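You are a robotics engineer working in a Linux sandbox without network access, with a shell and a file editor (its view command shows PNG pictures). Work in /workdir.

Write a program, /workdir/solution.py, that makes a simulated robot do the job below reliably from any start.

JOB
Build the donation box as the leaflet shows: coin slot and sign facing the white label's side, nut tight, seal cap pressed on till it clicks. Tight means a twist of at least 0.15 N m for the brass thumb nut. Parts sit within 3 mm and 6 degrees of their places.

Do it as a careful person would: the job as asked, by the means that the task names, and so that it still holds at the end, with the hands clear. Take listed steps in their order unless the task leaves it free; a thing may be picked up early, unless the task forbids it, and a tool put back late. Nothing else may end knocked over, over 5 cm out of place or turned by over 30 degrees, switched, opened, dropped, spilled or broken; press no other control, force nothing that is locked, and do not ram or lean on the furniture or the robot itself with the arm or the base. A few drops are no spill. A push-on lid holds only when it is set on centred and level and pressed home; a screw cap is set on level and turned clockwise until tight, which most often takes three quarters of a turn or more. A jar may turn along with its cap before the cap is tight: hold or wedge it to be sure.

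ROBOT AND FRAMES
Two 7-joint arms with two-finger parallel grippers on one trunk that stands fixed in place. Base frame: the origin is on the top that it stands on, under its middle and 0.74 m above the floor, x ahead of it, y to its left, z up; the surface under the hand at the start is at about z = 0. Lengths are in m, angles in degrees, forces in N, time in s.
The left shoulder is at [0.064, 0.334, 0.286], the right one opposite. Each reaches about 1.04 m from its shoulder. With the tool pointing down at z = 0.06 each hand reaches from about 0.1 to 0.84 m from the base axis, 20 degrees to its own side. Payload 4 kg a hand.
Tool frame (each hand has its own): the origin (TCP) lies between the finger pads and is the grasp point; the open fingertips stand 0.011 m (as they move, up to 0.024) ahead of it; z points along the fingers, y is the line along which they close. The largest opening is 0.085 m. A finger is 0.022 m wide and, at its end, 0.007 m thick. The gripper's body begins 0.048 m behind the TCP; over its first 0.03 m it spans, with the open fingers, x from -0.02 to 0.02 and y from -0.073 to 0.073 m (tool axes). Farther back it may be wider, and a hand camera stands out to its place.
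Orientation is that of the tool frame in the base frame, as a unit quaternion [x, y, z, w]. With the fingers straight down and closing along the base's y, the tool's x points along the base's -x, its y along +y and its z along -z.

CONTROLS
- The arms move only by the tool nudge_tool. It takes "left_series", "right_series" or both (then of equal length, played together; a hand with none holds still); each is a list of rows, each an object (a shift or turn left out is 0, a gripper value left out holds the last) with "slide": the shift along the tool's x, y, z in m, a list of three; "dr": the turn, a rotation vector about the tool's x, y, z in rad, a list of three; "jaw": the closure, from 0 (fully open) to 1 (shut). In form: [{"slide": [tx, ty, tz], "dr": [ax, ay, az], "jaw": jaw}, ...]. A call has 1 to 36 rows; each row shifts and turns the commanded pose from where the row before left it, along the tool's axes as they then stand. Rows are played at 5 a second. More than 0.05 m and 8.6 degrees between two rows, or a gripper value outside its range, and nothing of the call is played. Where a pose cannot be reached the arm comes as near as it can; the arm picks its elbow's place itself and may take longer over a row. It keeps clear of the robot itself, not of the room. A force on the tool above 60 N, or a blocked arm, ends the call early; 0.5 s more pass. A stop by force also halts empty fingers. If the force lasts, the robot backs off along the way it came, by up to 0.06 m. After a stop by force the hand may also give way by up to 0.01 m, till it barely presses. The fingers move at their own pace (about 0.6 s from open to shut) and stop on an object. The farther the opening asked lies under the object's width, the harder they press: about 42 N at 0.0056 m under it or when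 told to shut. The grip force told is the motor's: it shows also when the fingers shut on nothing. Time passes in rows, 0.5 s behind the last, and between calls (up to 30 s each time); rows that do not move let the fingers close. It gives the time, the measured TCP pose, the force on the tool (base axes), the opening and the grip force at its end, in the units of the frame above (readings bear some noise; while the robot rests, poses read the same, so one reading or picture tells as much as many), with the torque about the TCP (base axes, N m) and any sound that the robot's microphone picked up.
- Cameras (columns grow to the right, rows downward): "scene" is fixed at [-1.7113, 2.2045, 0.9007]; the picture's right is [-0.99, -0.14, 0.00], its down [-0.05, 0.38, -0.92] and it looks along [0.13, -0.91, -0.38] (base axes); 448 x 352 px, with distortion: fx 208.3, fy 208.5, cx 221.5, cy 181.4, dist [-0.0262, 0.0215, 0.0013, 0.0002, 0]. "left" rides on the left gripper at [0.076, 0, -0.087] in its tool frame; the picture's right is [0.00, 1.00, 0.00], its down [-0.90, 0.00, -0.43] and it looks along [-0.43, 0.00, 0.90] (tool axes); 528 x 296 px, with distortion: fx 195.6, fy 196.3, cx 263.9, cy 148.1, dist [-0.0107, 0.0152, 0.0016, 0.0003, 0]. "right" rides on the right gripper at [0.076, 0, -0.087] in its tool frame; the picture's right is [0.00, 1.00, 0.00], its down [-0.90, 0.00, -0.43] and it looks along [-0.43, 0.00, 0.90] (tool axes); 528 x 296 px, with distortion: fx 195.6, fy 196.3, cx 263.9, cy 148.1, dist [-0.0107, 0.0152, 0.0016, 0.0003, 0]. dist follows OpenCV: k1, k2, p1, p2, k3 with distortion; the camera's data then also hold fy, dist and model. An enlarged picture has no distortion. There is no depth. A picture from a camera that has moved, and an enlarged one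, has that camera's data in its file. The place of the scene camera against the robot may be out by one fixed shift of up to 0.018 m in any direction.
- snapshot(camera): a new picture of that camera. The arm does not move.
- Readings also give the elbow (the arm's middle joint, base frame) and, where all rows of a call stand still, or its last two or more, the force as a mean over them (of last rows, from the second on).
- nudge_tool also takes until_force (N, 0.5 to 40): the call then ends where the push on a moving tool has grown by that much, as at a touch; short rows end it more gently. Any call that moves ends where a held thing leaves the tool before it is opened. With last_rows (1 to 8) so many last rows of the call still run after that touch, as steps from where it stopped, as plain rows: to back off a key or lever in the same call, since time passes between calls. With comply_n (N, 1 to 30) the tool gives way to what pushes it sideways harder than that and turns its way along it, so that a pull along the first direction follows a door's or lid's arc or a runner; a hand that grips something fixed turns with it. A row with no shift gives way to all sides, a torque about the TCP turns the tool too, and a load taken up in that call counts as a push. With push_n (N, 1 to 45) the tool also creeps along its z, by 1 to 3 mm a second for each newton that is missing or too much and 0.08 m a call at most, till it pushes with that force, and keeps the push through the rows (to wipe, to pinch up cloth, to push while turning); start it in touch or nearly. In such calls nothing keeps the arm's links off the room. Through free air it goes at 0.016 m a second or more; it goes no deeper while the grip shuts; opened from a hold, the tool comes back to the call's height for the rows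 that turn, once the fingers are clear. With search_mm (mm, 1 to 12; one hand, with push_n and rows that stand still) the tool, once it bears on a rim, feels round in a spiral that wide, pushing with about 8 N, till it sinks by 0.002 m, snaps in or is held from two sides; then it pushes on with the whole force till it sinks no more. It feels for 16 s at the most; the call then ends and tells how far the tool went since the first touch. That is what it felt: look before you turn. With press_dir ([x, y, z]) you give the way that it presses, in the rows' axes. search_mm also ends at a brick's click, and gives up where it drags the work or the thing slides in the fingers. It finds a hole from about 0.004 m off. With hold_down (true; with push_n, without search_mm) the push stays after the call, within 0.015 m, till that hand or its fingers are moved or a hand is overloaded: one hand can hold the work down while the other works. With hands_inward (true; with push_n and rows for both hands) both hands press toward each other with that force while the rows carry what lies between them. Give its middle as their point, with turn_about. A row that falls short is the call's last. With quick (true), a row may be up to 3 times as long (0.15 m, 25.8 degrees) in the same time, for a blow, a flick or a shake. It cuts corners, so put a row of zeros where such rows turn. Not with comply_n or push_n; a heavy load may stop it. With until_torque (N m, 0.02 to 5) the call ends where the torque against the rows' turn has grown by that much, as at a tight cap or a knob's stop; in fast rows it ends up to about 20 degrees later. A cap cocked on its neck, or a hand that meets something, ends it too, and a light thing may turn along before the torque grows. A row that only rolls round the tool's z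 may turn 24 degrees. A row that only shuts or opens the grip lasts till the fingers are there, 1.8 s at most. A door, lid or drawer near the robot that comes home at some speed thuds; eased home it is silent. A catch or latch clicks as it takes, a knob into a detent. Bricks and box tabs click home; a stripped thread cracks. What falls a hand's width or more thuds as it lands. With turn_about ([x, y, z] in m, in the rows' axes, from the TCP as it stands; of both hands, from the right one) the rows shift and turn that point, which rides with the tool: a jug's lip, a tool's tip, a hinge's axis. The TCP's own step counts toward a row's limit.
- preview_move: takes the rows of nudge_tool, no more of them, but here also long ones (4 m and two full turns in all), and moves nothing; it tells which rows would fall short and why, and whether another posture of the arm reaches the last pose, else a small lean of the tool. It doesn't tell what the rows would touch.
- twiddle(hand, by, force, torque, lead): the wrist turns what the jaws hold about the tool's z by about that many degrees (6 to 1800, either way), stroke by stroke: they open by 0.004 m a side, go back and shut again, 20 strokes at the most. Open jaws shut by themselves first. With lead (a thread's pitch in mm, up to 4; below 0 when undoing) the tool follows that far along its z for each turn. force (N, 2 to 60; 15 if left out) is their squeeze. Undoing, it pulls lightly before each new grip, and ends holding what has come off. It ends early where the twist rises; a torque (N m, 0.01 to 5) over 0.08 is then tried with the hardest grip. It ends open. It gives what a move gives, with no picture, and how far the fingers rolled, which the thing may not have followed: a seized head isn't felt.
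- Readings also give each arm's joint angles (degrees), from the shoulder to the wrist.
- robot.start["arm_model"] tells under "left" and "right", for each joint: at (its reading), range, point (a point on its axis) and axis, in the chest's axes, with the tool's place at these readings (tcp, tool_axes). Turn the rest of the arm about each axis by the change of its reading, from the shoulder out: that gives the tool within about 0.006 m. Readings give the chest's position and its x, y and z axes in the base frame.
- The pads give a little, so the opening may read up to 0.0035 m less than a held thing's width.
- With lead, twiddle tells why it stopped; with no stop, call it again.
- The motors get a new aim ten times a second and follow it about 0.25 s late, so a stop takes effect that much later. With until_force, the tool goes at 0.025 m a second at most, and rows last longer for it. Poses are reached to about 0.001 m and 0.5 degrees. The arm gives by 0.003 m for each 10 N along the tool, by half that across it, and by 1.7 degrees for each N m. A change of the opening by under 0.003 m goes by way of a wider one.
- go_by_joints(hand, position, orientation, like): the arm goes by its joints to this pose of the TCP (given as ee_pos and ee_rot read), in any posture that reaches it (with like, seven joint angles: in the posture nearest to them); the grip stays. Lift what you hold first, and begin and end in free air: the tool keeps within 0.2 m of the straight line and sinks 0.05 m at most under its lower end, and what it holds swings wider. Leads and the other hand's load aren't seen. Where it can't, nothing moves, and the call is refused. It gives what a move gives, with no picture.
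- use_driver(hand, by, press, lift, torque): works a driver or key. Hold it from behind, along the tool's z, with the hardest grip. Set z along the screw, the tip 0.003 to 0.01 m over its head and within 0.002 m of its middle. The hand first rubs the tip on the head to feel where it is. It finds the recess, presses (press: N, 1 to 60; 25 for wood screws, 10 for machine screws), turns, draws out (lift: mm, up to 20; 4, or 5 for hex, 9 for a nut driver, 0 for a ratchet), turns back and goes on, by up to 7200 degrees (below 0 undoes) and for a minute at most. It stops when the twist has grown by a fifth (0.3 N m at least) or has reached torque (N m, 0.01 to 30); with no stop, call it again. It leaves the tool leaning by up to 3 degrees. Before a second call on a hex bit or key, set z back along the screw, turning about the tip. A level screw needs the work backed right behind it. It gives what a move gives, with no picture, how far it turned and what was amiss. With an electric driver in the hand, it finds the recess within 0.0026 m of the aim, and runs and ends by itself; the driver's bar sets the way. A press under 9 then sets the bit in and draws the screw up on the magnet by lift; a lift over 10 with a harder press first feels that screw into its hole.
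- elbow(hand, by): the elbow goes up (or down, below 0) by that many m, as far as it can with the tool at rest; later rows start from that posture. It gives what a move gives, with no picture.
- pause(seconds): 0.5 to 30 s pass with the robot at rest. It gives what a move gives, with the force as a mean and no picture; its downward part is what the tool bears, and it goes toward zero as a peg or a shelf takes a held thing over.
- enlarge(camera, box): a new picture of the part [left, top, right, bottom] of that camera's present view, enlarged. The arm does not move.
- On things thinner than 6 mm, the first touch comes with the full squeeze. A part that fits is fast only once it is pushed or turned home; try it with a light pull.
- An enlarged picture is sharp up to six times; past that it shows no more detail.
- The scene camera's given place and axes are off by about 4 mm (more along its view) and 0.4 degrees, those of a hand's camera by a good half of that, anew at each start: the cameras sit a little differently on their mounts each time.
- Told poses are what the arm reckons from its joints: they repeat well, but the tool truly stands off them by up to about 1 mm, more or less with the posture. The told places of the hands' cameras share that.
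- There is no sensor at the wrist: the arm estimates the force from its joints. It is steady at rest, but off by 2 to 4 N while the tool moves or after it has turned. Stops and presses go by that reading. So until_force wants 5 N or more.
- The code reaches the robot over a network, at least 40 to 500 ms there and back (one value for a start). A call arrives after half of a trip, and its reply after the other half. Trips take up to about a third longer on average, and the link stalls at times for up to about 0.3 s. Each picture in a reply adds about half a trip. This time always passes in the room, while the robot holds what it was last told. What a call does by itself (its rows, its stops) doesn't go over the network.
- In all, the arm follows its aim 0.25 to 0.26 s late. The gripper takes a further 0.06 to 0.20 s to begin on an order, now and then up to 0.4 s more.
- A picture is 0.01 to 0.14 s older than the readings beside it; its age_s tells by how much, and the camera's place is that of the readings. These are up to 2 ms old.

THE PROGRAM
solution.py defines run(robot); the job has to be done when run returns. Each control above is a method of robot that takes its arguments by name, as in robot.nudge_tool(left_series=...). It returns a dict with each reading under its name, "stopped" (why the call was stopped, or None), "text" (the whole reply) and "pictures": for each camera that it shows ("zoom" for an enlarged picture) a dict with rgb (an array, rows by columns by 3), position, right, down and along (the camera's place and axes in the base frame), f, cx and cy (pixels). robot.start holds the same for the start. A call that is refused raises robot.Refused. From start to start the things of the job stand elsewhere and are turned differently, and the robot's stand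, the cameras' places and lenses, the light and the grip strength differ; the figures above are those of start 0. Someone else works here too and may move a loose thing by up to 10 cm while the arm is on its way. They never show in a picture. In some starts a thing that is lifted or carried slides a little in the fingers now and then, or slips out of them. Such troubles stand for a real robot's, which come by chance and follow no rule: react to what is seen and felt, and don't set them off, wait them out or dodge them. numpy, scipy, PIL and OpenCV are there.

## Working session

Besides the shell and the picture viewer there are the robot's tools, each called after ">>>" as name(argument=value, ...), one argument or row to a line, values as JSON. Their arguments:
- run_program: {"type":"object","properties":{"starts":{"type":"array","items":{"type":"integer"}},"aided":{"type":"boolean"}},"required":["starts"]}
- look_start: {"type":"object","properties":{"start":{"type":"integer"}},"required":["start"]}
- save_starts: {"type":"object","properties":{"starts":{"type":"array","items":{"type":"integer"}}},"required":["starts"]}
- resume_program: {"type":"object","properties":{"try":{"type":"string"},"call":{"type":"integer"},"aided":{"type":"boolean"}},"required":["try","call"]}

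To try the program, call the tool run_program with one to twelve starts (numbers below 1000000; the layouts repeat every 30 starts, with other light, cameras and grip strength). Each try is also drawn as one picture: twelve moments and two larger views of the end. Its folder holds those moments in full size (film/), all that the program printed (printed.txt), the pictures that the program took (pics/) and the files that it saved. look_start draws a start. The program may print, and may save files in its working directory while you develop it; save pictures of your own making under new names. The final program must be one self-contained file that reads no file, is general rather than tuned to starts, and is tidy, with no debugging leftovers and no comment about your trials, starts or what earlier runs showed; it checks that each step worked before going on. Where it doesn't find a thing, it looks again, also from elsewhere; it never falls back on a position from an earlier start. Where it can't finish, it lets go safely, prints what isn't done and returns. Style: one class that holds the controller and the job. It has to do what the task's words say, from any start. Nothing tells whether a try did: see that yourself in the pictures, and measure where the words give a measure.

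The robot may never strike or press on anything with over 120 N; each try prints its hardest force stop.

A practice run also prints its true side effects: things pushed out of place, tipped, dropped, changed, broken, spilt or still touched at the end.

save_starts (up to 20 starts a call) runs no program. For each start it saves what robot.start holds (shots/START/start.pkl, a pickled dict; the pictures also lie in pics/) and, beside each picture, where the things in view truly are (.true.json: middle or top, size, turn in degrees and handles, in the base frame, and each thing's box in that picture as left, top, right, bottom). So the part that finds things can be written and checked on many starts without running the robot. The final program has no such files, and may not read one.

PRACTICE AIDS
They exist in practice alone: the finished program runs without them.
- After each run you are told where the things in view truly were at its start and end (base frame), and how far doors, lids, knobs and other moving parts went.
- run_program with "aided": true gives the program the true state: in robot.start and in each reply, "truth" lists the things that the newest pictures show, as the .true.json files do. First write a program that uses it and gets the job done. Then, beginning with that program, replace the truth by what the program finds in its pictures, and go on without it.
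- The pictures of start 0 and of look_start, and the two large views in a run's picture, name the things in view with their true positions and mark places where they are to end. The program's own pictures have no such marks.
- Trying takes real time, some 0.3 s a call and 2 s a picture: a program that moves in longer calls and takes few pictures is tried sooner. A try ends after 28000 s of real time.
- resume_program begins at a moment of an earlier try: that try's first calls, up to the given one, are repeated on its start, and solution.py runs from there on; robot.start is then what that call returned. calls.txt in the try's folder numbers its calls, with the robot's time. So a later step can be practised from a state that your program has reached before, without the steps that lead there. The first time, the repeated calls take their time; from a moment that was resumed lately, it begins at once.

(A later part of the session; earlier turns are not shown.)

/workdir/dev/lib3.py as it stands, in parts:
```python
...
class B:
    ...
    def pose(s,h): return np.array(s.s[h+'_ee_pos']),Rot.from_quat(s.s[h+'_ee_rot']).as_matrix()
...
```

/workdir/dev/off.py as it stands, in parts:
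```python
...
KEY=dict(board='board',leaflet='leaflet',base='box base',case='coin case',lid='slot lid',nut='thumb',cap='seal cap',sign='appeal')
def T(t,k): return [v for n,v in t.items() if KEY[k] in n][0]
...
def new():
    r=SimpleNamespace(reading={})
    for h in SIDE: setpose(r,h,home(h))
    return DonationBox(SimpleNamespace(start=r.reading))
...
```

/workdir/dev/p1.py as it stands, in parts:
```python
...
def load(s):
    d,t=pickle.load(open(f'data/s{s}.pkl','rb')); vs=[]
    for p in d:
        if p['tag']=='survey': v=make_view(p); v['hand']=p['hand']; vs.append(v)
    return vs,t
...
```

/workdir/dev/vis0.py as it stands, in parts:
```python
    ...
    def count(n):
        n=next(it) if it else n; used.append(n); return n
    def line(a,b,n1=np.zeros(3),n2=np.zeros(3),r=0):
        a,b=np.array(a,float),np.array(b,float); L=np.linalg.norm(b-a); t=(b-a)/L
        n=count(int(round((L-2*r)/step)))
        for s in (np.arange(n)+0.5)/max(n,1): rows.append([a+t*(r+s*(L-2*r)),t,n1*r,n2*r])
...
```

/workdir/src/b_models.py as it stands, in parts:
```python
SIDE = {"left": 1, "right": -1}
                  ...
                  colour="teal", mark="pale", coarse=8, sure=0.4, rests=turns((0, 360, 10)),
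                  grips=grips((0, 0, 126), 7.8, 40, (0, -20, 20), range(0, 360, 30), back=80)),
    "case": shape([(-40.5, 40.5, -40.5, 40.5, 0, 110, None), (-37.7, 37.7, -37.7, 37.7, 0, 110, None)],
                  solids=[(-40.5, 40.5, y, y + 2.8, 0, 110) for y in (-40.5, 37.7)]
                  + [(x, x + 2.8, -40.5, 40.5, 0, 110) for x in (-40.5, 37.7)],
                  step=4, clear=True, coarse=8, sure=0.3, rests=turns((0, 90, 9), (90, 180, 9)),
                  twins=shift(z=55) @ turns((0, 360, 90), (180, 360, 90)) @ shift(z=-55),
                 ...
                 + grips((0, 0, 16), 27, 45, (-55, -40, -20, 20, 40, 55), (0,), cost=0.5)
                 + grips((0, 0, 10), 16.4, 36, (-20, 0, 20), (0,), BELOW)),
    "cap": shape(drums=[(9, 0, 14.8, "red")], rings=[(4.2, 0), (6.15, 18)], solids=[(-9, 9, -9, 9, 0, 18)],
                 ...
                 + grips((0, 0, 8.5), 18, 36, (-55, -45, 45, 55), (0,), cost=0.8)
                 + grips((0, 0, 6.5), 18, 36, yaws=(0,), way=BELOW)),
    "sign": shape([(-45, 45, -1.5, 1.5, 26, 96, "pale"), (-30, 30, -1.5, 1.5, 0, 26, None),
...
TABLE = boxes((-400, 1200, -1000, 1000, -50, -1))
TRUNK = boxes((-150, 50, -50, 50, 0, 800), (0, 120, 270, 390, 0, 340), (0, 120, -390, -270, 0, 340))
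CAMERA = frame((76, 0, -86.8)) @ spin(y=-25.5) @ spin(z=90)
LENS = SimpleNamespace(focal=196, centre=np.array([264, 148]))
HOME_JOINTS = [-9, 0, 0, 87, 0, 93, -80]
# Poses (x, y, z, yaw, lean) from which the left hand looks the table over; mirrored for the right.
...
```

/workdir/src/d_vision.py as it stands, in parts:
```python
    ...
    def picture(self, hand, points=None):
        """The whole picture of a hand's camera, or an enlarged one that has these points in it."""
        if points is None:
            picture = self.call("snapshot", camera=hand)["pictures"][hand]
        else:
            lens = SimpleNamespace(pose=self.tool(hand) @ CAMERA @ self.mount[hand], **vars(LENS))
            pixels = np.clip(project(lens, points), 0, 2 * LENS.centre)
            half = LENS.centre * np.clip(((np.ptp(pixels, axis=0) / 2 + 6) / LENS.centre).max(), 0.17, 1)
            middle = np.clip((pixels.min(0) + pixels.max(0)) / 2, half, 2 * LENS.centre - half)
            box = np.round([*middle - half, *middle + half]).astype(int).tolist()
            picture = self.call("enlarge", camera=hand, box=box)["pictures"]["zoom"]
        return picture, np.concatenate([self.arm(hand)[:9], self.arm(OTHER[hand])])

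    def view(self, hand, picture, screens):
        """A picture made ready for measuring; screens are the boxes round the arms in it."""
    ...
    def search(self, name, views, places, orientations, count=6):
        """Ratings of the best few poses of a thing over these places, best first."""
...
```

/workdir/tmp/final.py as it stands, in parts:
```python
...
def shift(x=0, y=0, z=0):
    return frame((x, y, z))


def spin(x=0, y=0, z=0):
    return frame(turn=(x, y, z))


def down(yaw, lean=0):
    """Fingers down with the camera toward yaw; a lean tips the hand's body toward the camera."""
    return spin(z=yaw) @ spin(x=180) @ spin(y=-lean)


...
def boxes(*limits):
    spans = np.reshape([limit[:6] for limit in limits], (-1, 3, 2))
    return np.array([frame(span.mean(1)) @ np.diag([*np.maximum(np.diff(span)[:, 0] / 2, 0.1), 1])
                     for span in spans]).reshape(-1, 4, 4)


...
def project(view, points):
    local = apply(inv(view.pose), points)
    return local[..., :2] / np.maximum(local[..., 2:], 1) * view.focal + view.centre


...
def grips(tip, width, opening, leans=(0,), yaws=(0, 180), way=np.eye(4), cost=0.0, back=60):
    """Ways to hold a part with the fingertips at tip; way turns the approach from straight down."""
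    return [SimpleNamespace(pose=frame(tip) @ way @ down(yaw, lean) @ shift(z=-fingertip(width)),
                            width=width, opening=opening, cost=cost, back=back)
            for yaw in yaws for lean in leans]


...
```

```bash
cd /workdir; cut -c1-220 runs/025_start21/log.txt | grep -v "nudge\|go_by" | head -150
```

```text
  27.2 #5   rate fingers e0.90 c0.70 m0.00 s1.0 =1.25 at[359.5, 381.4, 428.7] y90.1 t179.9
  27.2 #6   rate fingers e0.95 c0.70 m0.00 s1.0 =1.30 at[362.0, -380.6, 427.6] y-89.9 t179.8
  27.2 #6   > survey
  76.0 #44   search leaflet 12 72 e0.68 c0.99 m0.00 s7.3 =1.17 at[563.0, 155.0, 133.0] t60.3 ERR[-22.9, 0.9, -0.4] y0.1 t60.3 | 0.63(266) 0.62(549) 0.59(102) 0.57(469) 0.55(544) 13s
  76.0 #44   search board 12 36 e0.79 c0.60 m0.00 s10.6 =1.09 at[335.0, -39.0, 3.0] t0.0 ERR[-0.1, 1.5, -7.6] y0.1 t0.0 | 0.77(240) 0.77(240) 0.75(229) 0.67(225) 0.64(240) 6s
  76.0 #44   search base 12 36 e0.71 c0.97 m0.00 s10.3 =1.20 at[299.0, -40.0, 95.0] t0.4 ERR[-0.6, -0.3, -0.8] y0.1 t0.4 | 1.18(90) 1.06(180) 1.03(90) 0.75(50) 0.74(40) 9s
  76.0 #44   search lid 12 72 e0.71 c0.97 m0.40 s11.0 =1.31 at[168.0, -47.0, 12.0] t1.7 ERR[-0.5, -0.1, -1.5] y-0.1 t1.7 | 1.08(178) 1.07(180) 1.07(179) 1.07(179) 0.79(90) 9s
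  76.0 #44   search case 12 30 e0.60 c0.70 m0.00 s10.1 =0.95 at[355.0, 92.0, 61.0] t0.3 ERR[-0.2, 0.5, -1.4] y0.7 t0.3 | 0.78(86) 0.73(90) 0.70(96) 0.70(79) 0.69(127) 27s
  76.0 #44   rate sign e0.11 c0.84 m-0.45 s9.4 =0.40 BAD at[283.0, 165.0, 55.0] t1.4 ERR[-102.2, 405.1, -0.3] y178.4 t1.4
  76.0 #44   rate sign e0.11 c0.96 m0.00 s9.4 =0.59 BAD at[282.0, 165.0, 55.0] t1.3 ERR[-103.3, 405.2, -0.2] y-0.7 t1.3
  76.0 #44   rate sign e0.68 c0.95 m-0.36 s9.5 =1.05 at[385.0, -240.0, 55.0] t0.5 ERR[-0.3, -0.2, -0.0] y0.2 t0.5
  76.0 #44   rate sign e0.68 c0.89 m-0.44 s9.5 =0.99 at[384.0, -240.0, 56.0] t0.2 ERR[-0.7, -0.3, 0.7] y180.0 t0.2
  76.0 #44   search nut 12 50 e0.74 c0.84 m0.00 s11.0 =1.17 at[196.0, 108.0, 11.0] t2.8 ERR[-1.2, 0.5, -2.1] y0.0 t2.8 | 0.86(128) 0.85(133) 0.84(136) 0.82(135) 0.80(137) 5s
  76.0 #44   search cap 12 34 e0.75 c0.93 m0.00 s10.0 =1.21 at[211.0, 187.0, 8.0] t1.0 ERR[-0.8, 0.5, -1.3] y0.0 t1.0 | 1.18(96) 1.16(86) 1.14(178) 1.10(89) 1.08(92) 4s
  76.0 #44  > place_base
  76.0 #44   > locate base
  76.0 #44    > examine base
 115.7 #47     vantage right [160.0, -40.0, 408.0]
 121.1 #50     vantage right [439.0, -40.0, 410.0]
 121.1 #51     search base 2 36 e0.78 c0.97 m0.00 s2.0 =1.26 at[301.0, -41.0, 92.0] t0.8 ERR[0.6, -1.4, -3.9] y90.0 t0.8 | 1.26(180) 1.21(90) 1.17(90) 0.76(40) 0.76(134) 1s
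 126.5 #53     vantage left [352.0, 254.0, 411.0]
 126.5 #54     search base 3 36 e0.74 c0.95 m0.00 s3.0 =1.22 at[300.0, -41.0, 96.0] t0.5 ERR[0.0, -0.8, -0.3] y90.1 t0.5 | 1.19(180) 1.16(90) 1.13(90) 0.75(49) 0.75(37) 2s
 136.6 #56     vantage right [352.0, -335.0, 412.0]
 136.6 #57     search base 4 36 e0.73 c0.96 m-0.06 s4.0 =1.20 at[300.0, -40.0, 96.0] t0.5 ERR[-0.2, -0.5, -0.5] y-90.0 t0.5 | 1.17(90) 1.14(90) 1.09(180) 0.75(43) 0.73(131) 3s
 146.8 #61  > add case
 146.8 #61   > locate case
 146.8 #61    > examine case
 150.3 #63     vantage left [424.0, 213.0, 410.0]
 154.8 #66     vantage right [394.0, -124.0, 409.0]
 154.8 #67     search case 2 30 e0.64 c0.70 m0.00 s2.0 =0.99 at[355.0, 92.0, 62.0] t0.1 ERR[0.2, 0.1, -0.3] y0.0 t0.1 | 0.67(89) 0.65(90) 0.63(87) 0.63(89) 0.53(44) 2s
 154.8 #67   > pick case
 161.8 #70     . jaw r 29.6
 168.7 #72    approach right True lean 30.0 grip [-12.0, -39.0, 108.0] [0.5, -0.0, -0.87]
 168.7 #72    > close_in right case
 168.7 #73     rate case e0.24 c0.70 m0.00 s0.9 =0.59 BAD at[360.0, 91.0, 62.0] t0.2 ERR[7.3, -79.6, -0.2] y-2.6 t0.2
 168.7 #73     !! close_in the case is not where it was
 168.7 #73  > regain 1
 172.8 #75   . jaw r 85.0
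 180.1 #76   > locate base
 180.1 #76    > examine base
 183.8 #78     vantage left [352.0, 255.0, 410.0]
 187.4 #81     vantage right [339.0, -257.0, 410.0]
 187.4 #82     search base 2 36 e0.77 c1.00 m0.00 s2.0 =1.27 at[299.0, -39.0, 96.0] t0.7 ERR[-0.8, 1.1, 0.2] y-179.9 t0.7 | 1.27(180) 1.13(90) 1.10(90) 0.71(43) 0.71(131) 2s
 200.0 #85     vantage right [160.0, -38.0, 408.0]
 200.0 #86     search base 3 36 e0.76 c0.98 m0.00 s3.0 =1.25 at[300.0, -40.0, 95.0] t0.5 ERR[0.0, -0.4, -0.9] y-180.0 t0.5 | 1.19(180) 1.12(90) 1.10(90) 0.74(127) 0.73(42) 3s
 218.3 #90  > add case
 218.3 #90   > locate case
 218.3 #90    > examine case
 221.9 #92     vantage left [425.0, 212.0, 409.0]
 226.5 #95     vantage right [392.0, -125.0, 410.0]
 226.5 #96     search case 2 30 e0.27 c0.70 m0.00 s2.0 =0.62 BAD at[386.0, 94.0, 46.0] t87.4 ERR[33.0, -77.4, -15.5] y-8.9 t87.4 | 0.60(88) 0.56(83) 0.53(73) 0.52(91) 0.51(97) 2s
 226.5 #96     search case 2 2000 e0.30 c0.70 m0.00 s2.0 =0.65 at[318.0, 77.0, 73.0] t63.2 ERR[-35.2, -93.6, 11.1] y22.3 t63.2 | 0.64(88) 0.59(63) 0.58(74) 0.56(77) 0.56(82) 5s
 241.5 #98     vantage left [178.0, 77.0, 409.0]
 241.5 #99     search case 3 30 e0.25 c0.70 m0.00 s2.9 =0.60 BAD at[364.0, 95.0, 61.0] t0.1 ERR[11.0, -76.3, -0.7] y-0.7 t0.1 | 0.54(88) 0.54(90) 0.51(35) 0.50(89) 0.50(38) 2s
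 241.5 #99     search case 3 2000 e0.25 c0.70 m0.00 s2.9 =0.60 BAD at[364.0, 94.0, 62.0] t179.9 ERR[10.6, -76.6, -0.3] y-0.8 t179.9 | 0.57(44) 0.57(92) 0.55(41) 0.54(90) 0.53(90) 7s
 253.6 #101   vantage left [216.0, 92.0, 409.0]
 257.3 #104   vantage right [465.0, -98.0, 410.0]
 262.2 #107   vantage left [463.0, 183.0, 409.0]
 262.2 #108   search case 3 30 e0.56 c0.70 m0.00 s3.0 =0.91 at[352.0, 172.0, 61.0] t0.1 ERR[-0.9, 0.6, -1.0] y0.1 t0.1 | 0.69(89) 0.66(78) 0.64(79) 0.64(89) 0.60(77) 3s
 262.2 #108   > examine case
 268.2 #110    vantage left [492.0, 171.0, 410.0]
 272.0 #113    vantage right [300.0, -125.0, 410.0]
 272.0 #114    search case 2 30 e0.65 c0.70 m0.00 s2.0 =1.00 at[352.0, 172.0, 61.0] t0.2 ERR[-1.0, 0.7, -1.5] y0.2 t0.2 | 0.66(87) 0.63(90) 0.62(90) 0.61(86) 0.59(46) 1s
 272.0 #114  > pick case
 279.0 #117    . jaw l 29.6
 281.8 #119   approach left True lean 30.0 grip [12.0, -39.0, 108.0] [-0.5, 0.0, -0.87]
 281.8 #119   > close_in left case
 281.8 #120    rate case e0.63 c0.70 m0.00 s0.9 =0.98 at[352.0, 172.0, 61.0] t0.2 ERR[-0.8, 0.8, -0.9] y0.1 t0.2
 288.3 #124    . jaw l 3.2
 289.6 #125  > insert
 294.6 #128   . jaw l 30.0
 294.6 #128   !! insert the case has left the fingers
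 294.6 #128 > regain 2
 297.3 #130  . jaw l 85.0
 305.6 #131  > locate base
 305.6 #131   > examine base
 309.6 #133    vantage right [407.0, -130.0, 410.0]
 313.7 #136    vantage left [450.0, 219.0, 410.0]
 313.7 #137    search base 2 36 e0.67 c0.94 m0.31 s2.0 =1.23 at[299.0, -40.0, 94.0] t0.3 ERR[-1.0, -0.2, -2.0] y-89.8 t0.3 | 1.14(90) 1.12(180) 1.08(90) 0.74(38) 0.73(142) 2s
 313.7 #137    search base 2 2000 e0.65 c0.94 m0.32 s2.0 =1.22 at[300.0, -40.0, 96.0] t0.2 ERR[-0.2, 0.2, -0.2] y-89.8 t0.2 | 1.14(90) 1.08(90) 1.05(179) 0.81(88) 0.61(27) 11s
 329.1 #139   vantage right [407.0, -129.0, 410.0]
 331.9 #142   vantage left [450.0, 219.0, 411.0]
 342.1 #146   vantage right [160.0, -40.0, 410.0]
 342.1 #147   search base 3 36 e0.69 c0.94 m0.41 s3.0 =1.29 at[300.0, -40.0, 94.0] t0.4 ERR[-0.3, -0.2, -1.9] y-89.8 t0.4 | 1.16(180) 1.12(90) 1.11(90) 0.76(39) 0.73(132) 3s
 342.1 #147   > examine base
 349.1 #149    vantage left [352.0, 255.0, 410.0]
 351.8 #152    vantage right [160.0, -40.0, 410.0]
 351.8 #153    search base 2 36 e0.69 c0.90 m0.17 s2.0 =1.20 at[300.0, -40.0, 95.0] t0.7 ERR[0.2, 0.4, -1.4] y-89.9 t0.7 | 1.16(90) 1.16(180) 1.10(90) 0.74(140) 0.74(140) 2s
 351.8 #153    search base 2 2000 e0.72 c0.89 m0.00 s2.0 =1.16 at[300.0, -40.0, 96.0] t0.8 ERR[0.5, 0.0, -0.5] y-180.0 t0.8 | 1.16(90) 1.09(180) 0.82(92) 0.76(90) 0.62(180) 12s
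 351.8 #153   > survey
 429.2 #195    search base 12 36 e0.70 c0.96 m0.16 s10.3 =1.23 at[300.0, -40.0, 96.0] t0.1 ERR[-0.1, -0.1, -0.1] y-89.9 t0.1 | 1.19(90) 1.05(90) 1.02(180) 0.79(40) 0.77(50) 10s
 429.2 #195   > survey
 482.1 #227    search base 10 36 e0.69 c0.97 m0.39 s6.7 =1.29 at[299.0, -41.0, 94.0] t0.6 ERR[-0.7, -1.1, -2.0] y-90.0 t0.6 | 1.16(90) 1.02(180) 1.01(90) 0.84(41) 0.82(39) 9s
 482.1 #227   !! locate the base is nowhere to be seen
 482.1 #227 > finish
TRUE donation box base [0.3, -0.04, 0.096] -90.0 0 [0.007, 0.185]
TRUE clear coin case [0.332, 0.079, 0.062] -84.0 0 [0.007, 0.117]
TRUE coin slot lid [0.169, -0.047, 0.013] -88.0 0 [0.0, 0.026]
TRUE appeal sign [0.385, -0.24, 0.055] -90.0 0 [0.007, 0.103]
TRUE brass thumb nut [0.197, 0.107, 0.013] 35.0 0 [0.0, 0.026]
TRUE red seal cap [0.212, 0.186, 0.009] 148.0 0 [0.0, 0.018]
```

```bash
cd /workdir; sed -n '/#114  > pick/,/regain 2/p' runs/025_start21/log.txt | cut -c1-330; ls runs/025_start21/film runs/025_start21/pics | head -30
```

```text
 272.0 #114  > pick case
 274.9 #115   . nudge r 1  [299.4, -15.2, 385.9] F [-0.0, -3.0, 2.0] j [9, -2, -21, 102, -29, 65, -112]
 277.4 #116   . go_by r 0  [359.9, -380.3, 419.8] F [-2.0, -2.0, 2.0] j [-9, -1, 0, 87, 0, 94, -80]
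 279.0 #117    . jaw l 29.6
 281.8 #119    . nudge l 9  [383.1, 219.8, 165.3] F [1.0, 1.0, 0.0] j [-21, 17, -16, 127, -40, 41, 118]
 281.8 #119   approach left True lean 30.0 grip [12.0, -39.0, 108.0] [-0.5, 0.0, -0.87]
 281.8 #119   > close_in left case
 281.8 #120    rate case e0.63 c0.70 m0.00 s0.9 =0.98 at[352.0, 172.0, 61.0] t0.2 ERR[-0.8, 0.8, -0.9] y0.1 t0.2
 283.2 #121    . nudge l 1  [384.1, 214.1, 157.7] F [1.0, -1.0, -1.0] j [-20, 18, -16, 128, -41, 39, 119]
 284.2 #122    . nudge l 1  [385.0, 214.9, 157.5] F [0.0, 0.0, -1.0] j [-21, 18, -17, 128, -41, 39, 120]
 286.9 #123    . nudge l 6 {'until_force': 8} [388.6, 190.7, 113.7] F [0.0, -0.0, 0.0] j [-19, 26, -21, 130, -48, 27, 125]
 288.3 #124    . jaw l 3.2
 289.6 #125   . nudge l 3  [389.1, 191.2, 134.3] F [0.0, 1.0, -1.0] j [-18, 22, -19, 129, -45, 31, 121]
 289.6 #125  > insert
 293.3 #127   . nudge l 19  [349.8, 24.6, 311.0] F [-0.0, 1.0, 0.0] j [5, 5, -25, 108, -28, 52, 72] heard: thud stopped in row 14 (left hand): the held thing left the tool; the commanded pose is now the measured one
 294.6 #128   . jaw l 30.0
 294.6 #128   !! insert the case has left the fingers
 294.6 #128 > regain 2
runs/025_start21/film:
00_0s.png
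01_34s.png
02_54s.png
03_106s.png
04_130s.png
05_155s.png
06_190s.png
07_234s.png
08_282s.png
09_350s.png
10_411s.png
11_482s.png

runs/025_start21/pics:
000_left.json
000_left.png
000_right.json
000_right.png
000_scene.json
000_scene.png
007_zoom.json
007_zoom.png
008_zoom.json
008_zoom.png
011_left.json
011_left.png
015_left.json
015_left.png
018_left.json
```

View /workdir/runs/025_start21/film.png

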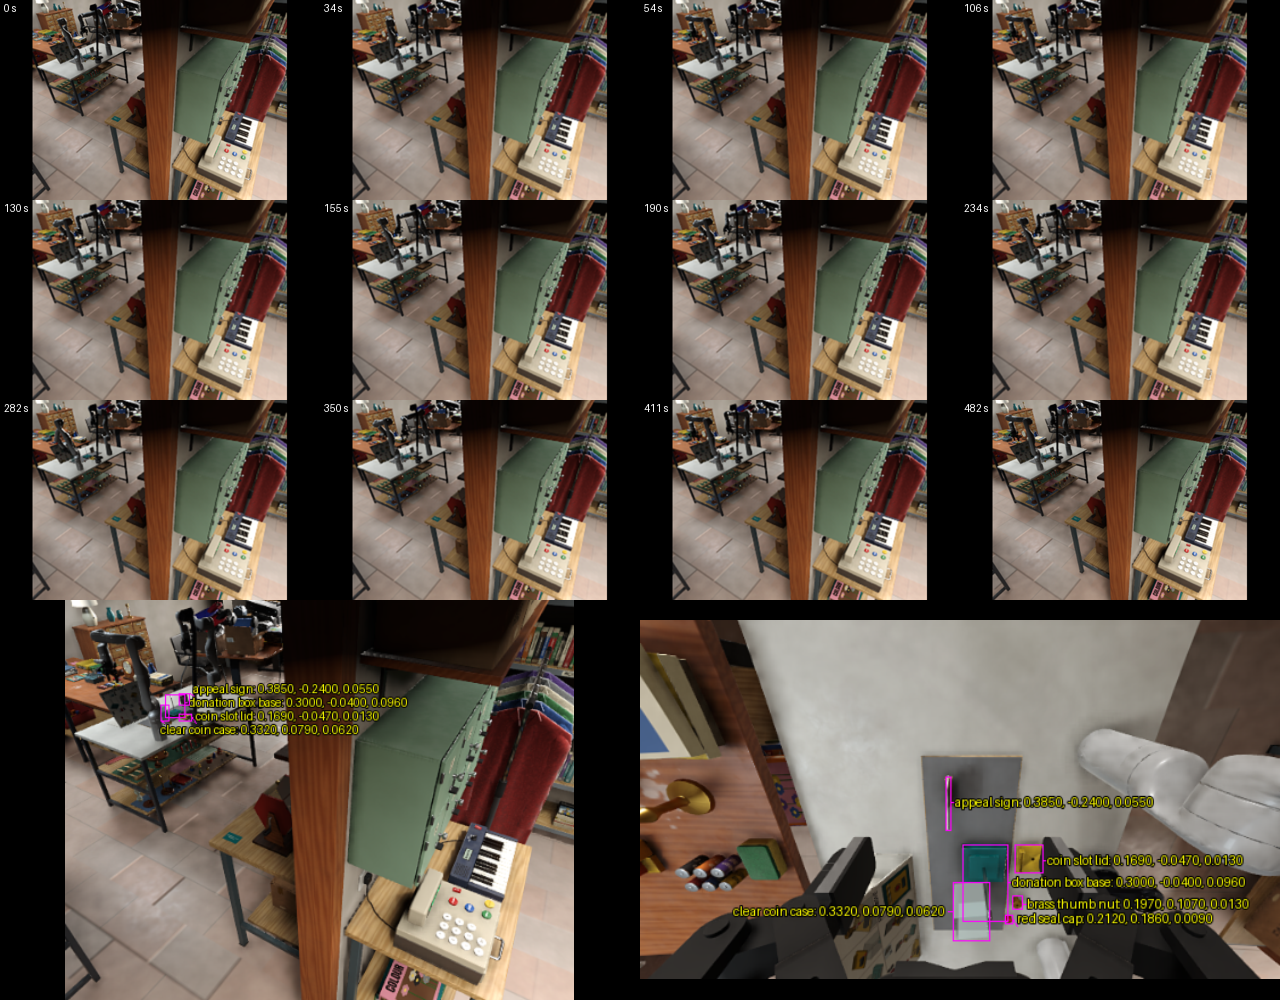

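```bash
cd /workdir; cat > tmp/q2.py <<'E'
exec(open('dev/off.py').read())
for s in map(int,sys.argv[1:]):
    t=pickle.load(open(f'data/s{s}.pkl','rb'))[1]
    print(s,' '.join(f"{k}{(np.array(T(t,k)['centre'])*1000).round().astype(int).tolist()}y{T(t,k)['yaw']:.0f}t{T(t,k)['tilt']}" for k in KEY))
E
python3 tmp/q2.py 1 6 7 8 14 17 24 28 11; ls shots | head -40; ls shots/8 shots/8/pics; ls runs | head -80 | tr '\n' ' '
```

```text
1 board[285, -90, 11]y-90t0 leaflet[544, 159, 133]y-92t0 base[119, -49, 93]y88t4 case[305, 42, 62]y-84t0 lid[243, -306, 20]y100t0 nut[143, 189, 13]y46t0 cap[146, 65, 9]y96t0 sign[335, -290, 55]y-90t0
6 board[307, -76, 11]y-89t0 leaflet[551, 181, 133]y-85t0 base[272, -77, 96]y-89t0 case[122, 128, 55]y177t0 lid[265, -212, 20]y1t0 nut[123, -66, 13]y-4t0 cap[162, 212, 9]y142t0 sign[361, -275, 55]y-89t0
7 board[290, -88, 11]y-90t0 leaflet[567, 169, 133]y-93t0 base[136, -159, 93]y95t4 case[309, 44, 62]y-84t0 lid[260, -352, 20]y17t0 nut[192, 31, 20]y-82t0 cap[127, -54, 9]y-136t0 sign[341, -288, 55]y-90t0
8 board[285, -40, 11]y-90t0 leaflet[573, 213, 133]y-91t0 base[250, -40, 96]y-90t0 case[117, 150, 55]y-178t0 lid[240, -175, 20]y0t0 nut[465, -99, 13]y158t0 cap[159, -50, 9]y164t0 sign[335, -240, 55]y-90t0
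14 board[335, -90, 11]y-90t0 leaflet[589, 68, 133]y-81t0 base[171, -98, 93]y-47t3 case[355, 42, 62]y-84t0 lid[204, -250, 18]y-78t7 nut[171, 87, 13]y-107t180 cap[214, 175, 12]y-137t27 sign[385, -290, 55]y-90t0
17 board[285, -90, 11]y-90t0 leaflet[545, 211, 133]y-97t0 base[250, -90, 96]y-90t0 case[305, 42, 62]y-84t0 lid[160, -270, 18]y91t8 nut[146, 96, 13]y-97t0 cap[163, -50, 9]y-127t0 sign[335, -290, 55]y-90t0
24 board[335, -40, 11]y-90t0 leaflet[599, 177, 133]y-88t0 base[177, -65, 93]y73t3 case[355, 92, 62]y-84t0 lid[273, -262, 20]y-29t0 nut[245, 60, 20]y-101t0 cap[203, 133, 9]y-82t90 sign[385, -240, 55]y-90t0
28 board[335, -140, 11]y-90t0 leaflet[605, -14, 133]y-85t0 base[300, -140, 96]y-90t0 case[167, -56, 55]y4t0 lid[201, -261, 17]y81t6 nut[165, 106, 13]y162t180 cap[457, -59, 9]y73t0 sign[385, -340, 55]y-90t0
11 board[510, 15, 11]y180t0 leaflet[822, -243, 133]y175t0 base[522, 168, 93]y-17t3 case[642, -5, 62]y-174t0 lid[268, -108, 18]y-178t9 nut[766, 191, 13]y-21t180 cap[494, -166, 9]y-18t0 sign[310, -35, 55]y180t0
0
1
10
11
12
13
14
15
16
17
18
19
2
20
21
22
23
24
25
26
27
28
29
3
4
5
6
7
8
9
shots/8:
pics
start.pkl

shots/8/pics:
000_left.json
000_left.png
000_left.true.json
000_right.json
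000_right.png
000_right.true.json
000_scene.json
000_scene.png
000_scene.true.json
002_start1 004_start0 005_start15 006_start1 006_start12 006_start29 007_start13 007_start15 007_start16 007_start4 008_start15 009_start15 010_start15 011_start15 012_start15 013_start15 014_start15 015_start15 016_start15 017_start15 018_start15 019_start15 020_start0 020_start1 020_start2 020_start3 020_start4 020_start5 021_start10 021_start11 021_start12 021_start13 021_start14 021_start15 021_start16 021_start17 021_start6 021_start7 021_start8 021_start9 022_start18 022_start19 022_start20 022_start21 022_start22 022_start23 022_start24 022_start25 022_start26 022_start27 022_start28 022_start29 023_start5 024_start18 024_start21 024_start3 025_start21 
```

```bash
cd /workdir; cat > tmp/q3.py <<'E'
exec(open('dev/off.py').read())
import json
ims=[]
for s in (0,2,3,11,12,15,16,27,29,8,17,24):
    st=pickle.load(open(f'shots/{s}/start.pkl','rb')); p=st['pictures']['scene']; J=new()
    v=J.view('left',p,None)
    c=project(v,np.array([[300,0,200.]]))[0]; sc=v.focal[0]/norm(v.pose[:3,3]-(300,0,200)); R=1100*sc
    k=320/(2*R); M=np.array([[k,0,160-k*c[0]],[0,k,120-k*c[1]]])
    im=cv2.warpAffine(v.rgb.astype(np.uint8)[...,::-1],M,(320,240),flags=cv2.INTER_CUBIC)
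    for y in (-600,600):
        a=project(v,np.array([[300,y,0.],[300,y,600]]))@M[:,:2].T+M[:,2]; cv2.line(im,*[tuple(x.astype(int)) for x in a],(0,0,255),1)
    cv2.putText(im,str(s),(3,14),0,0.5,(0,255,255),2); ims.append(im)
cv2.imwrite('tmp/m.png',np.vstack([np.hstack(ims[i:i+4]) for i in (0,4,8)]))
E
python3 tmp/q3.py
```

```text
(no output)
```

View /workdir/tmp/m.png

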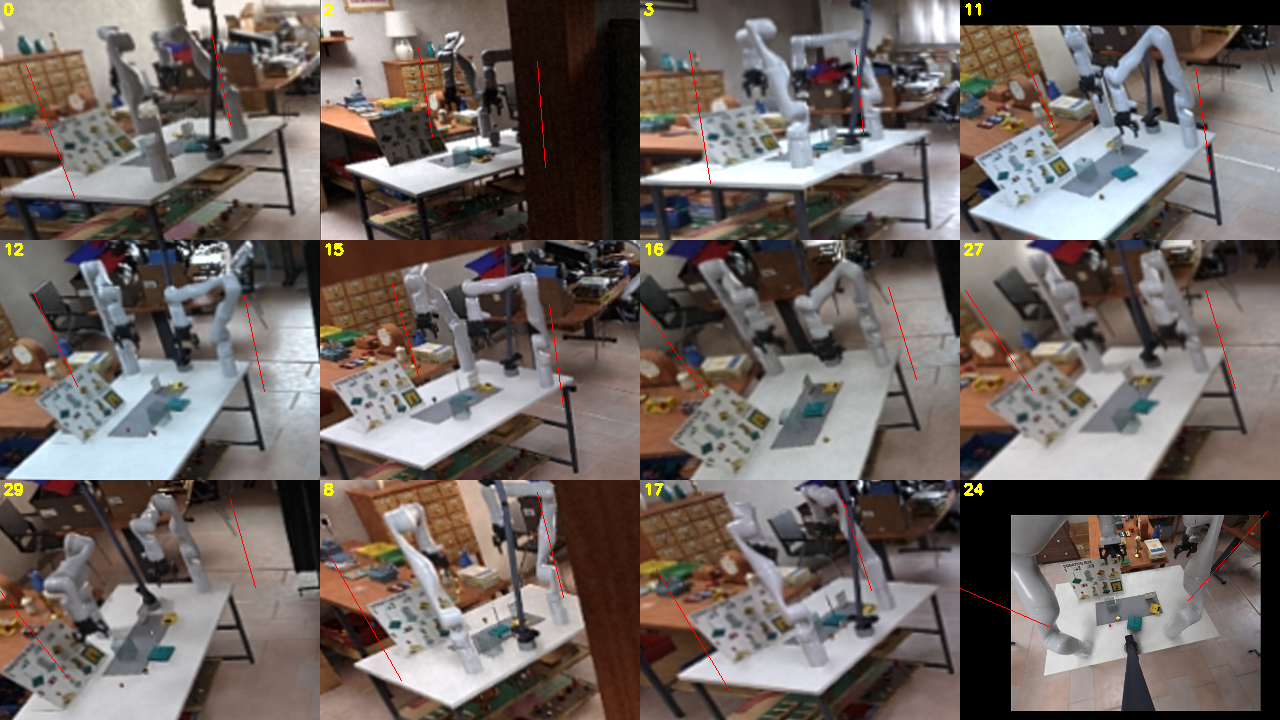

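```bash
cd /workdir; cat > dev/ed.py <<'E'
def ed(p,*pairs):
    import glob
    p=glob.glob(f'/workdir/src/{p}_*.py')[0] if len(p)==1 else p; s=open(p).read()
    for a,b in zip(pairs[::2],pairs[1::2]):
        assert s.count(a)==1,(s.count(a),a[:80]); s=s.replace(a,b)
    open(p,'w').write(s)
def sub(p,name,new):
    import glob,re
    p=glob.glob(f'/workdir/src/{p}_*.py')[0]; s=open(p).read()
    m=re.search(r'^( *)(@staticmethod\n *)?def '+name+r'\(.*?(?=^\1(def |@|# [A-Z]|class )|^def |^[A-Z]|\Z)',s,re.S|re.M); assert m,name
    tail=s[m.start():m.end()]; gap=tail[len(tail.rstrip('\n')):]
    open(p,'w').write(s[:m.start()]+(new.strip('\n')+gap if new.strip() else '')+s[m.end():])
E
python3 - <<'E'
exec(open('dev/ed.py').read())
ed('b',
'''TRUNK = boxes((-150, 50, -50, 50, 0, 800), (0, 120, 270, 390, 0, 340), (0, 120, -390, -270, 0, 340))
''','''TRUNK = np.concatenate([boxes((-150, 45, -45, 45, 0, 800))] + [
    shift(62, y) @ spin(z=turn) @ boxes((-50, 50, -29, 29, 0, 220), (-64, 64, -37, 37, 220, 340))
    for y in (-332, 332) for turn in (0, 60, 120)])
''',
'HOME_JOINTS = [-9, 0, 0, 87, 0, 93, -80]','''PARKED = {hand: shift(310, 500 * side, 420) @ down(90 * side) for hand, side in SIDE.items()}
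PARKED_JOINTS = {"left": [-35, 0, 0, 87, 0, 93, -55], "right": [35, 0, 0, 87, 0, 93, -55]}''',
'''grips=grips((0, 0, 126), 7.8, 40, (0, -20, 20), range(0, 360, 30), back=80)),''',
'''grips=grips((0, 0, 126), 7.8, 40, (0, -20, 20), range(0, 360, 30), back=80)
                  + grips((0, 0, 167), 7.8, 40, (0,), range(0, 360, 30), cost=2)),''',
'clear=True, coarse=8, sure=0.3,','clear=True, coarse=8, sure=0.36,',
'''                 + grips((0, 0, 10), 16.4''','''                 + grips((7, 0, 20), 27, 45, (-70, -90), (0,), cost=1)
                 + grips((0, 0, 10), 16.4''',
'''                 + grips((0, 0, 6.5), 18, 36, yaws''','''                 + grips((4, 0, 11.5), 18, 36, (-70, -90), (0,), cost=1)
                 + grips((0, 0, 6.5), 18, 36, yaws''')
E
grep -n "joint angles\|j \[" runs/025_start21/log.txt | grep go_by | head -8; cat dev/kin.py | head -60
```

```text
3:  15.0 #3   . go_by r 0  [360.0, -379.7, 419.6] F [-2.0, -3.0, 2.0] j [-16, -1, -7, 87, 0, 94, -79]
4:  27.2 #4   . go_by l 0  [360.2, 380.1, 419.6] F [-0.0, -0.0, -2.0] j [-4, -1, 4, 87, 0, 94, -80]
14:  51.9 #25   . go_by l 0  [359.9, 380.3, 419.6] F [2.0, -3.0, -1.0] j [-19, -1, -9, 87, 0, 94, -80]
21:  76.0 #44   . go_by r 0  [360.0, -380.3, 420.2] F [1.0, -2.0, 2.0] j [-21, 0, -11, 86, 0, 94, -79]
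50: 144.2 #60  . go_by r 0  [359.9, -379.9, 420.4] F [-0.0, -2.0, 2.0] j [-2, -1, 7, 87, 0, 94, -80]
51: 146.8 #61  . go_by l 0  [359.7, 380.3, 420.1] F [2.0, -0.0, -2.0] j [-17, -1, -7, 86, 0, 94, -80]
62: 160.4 #69    . go_by l 0  [359.6, 380.7, 420.6] F [0.0, -1.0, -0.0] j [-15, -1, -5, 86, 0, 94, -79]
72: 180.1 #76   . go_by r 0  [359.5, -380.4, 419.4] F [-2.0, -1.0, 3.0] j [-18, -1, -8, 87, 0, 94, -79]
import numpy as np
from scipy.spatial.transform import Rotation as Rot
def rotv(v):
    t=np.linalg.norm(v)
    if t<1e-12: return np.eye(3)
    k=np.asarray(v)/t; K=np.array([[0,-k[2],k[1]],[k[2],0,-k[0]],[-k[1],k[0],0]])
    return np.eye(3)+np.sin(t)*K+(1-np.cos(t))*K@K
def fk(m,chest,q):
    R=np.eye(3);t=np.zeros(3);P=[];A=[]
    for a,pt,d in zip(m['axis'],m['point'],np.radians(np.array(q)-m['at'])):
        a=np.array(a)/np.linalg.norm(a);pt=np.array(pt)
        P.append(R@pt+t+chest);A.append(R@a)
        Ri=rotv(a*d); t=t+R@(pt-Ri@pt); R=R@Ri
    return R@m['tcp']+t+chest,R@np.array(m['tool_axes']).T,np.array(P),np.array(A)
def ik(m,chest,p,R,q,it=40):
    q=np.array(q,float)
    for _ in range(it):
        p0,R0,P,A=fk(m,chest,q)
        e=np.r_[p-p0,0.3*Rot.from_matrix(R@R0.T).as_rotvec()]
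        J=np.vstack([np.cross(A,p0-P).T,0.3*A.T]); J[:,2]=0
        dq=J.T@np.linalg.solve(J@J.T+1e-4*np.eye(6),e)
        q+=np.degrees(dq*min(1,0.5/max(1e-9,np.abs(dq).max())))
        if np.linalg.norm(e)<1e-4: break
    return (q+180)%360-180,np.linalg.norm(e)
def canon(m,chest,p,R):
    w=p-0.31*R[:,2]-m['point'][0]
    q=np.array([-np.degrees(np.arctan2(w[1],w[0])),20,0,90,0,70,0.])
    _,R0,_,_=fk(m,chest,q); x=R0.T@R[:,0]
    best=None
    for sg in (1,-1):
        q1=q.copy(); q1[6]=sg*np.degrees(np.arctan2(x[1],x[0]))
        e=Rot.from_matrix(fk(m,chest,q1)[1].T@R).magnitude()
        if best is None or e<best[0]: best=e,q1
    return ik(m,chest,p,R,best[1])
```

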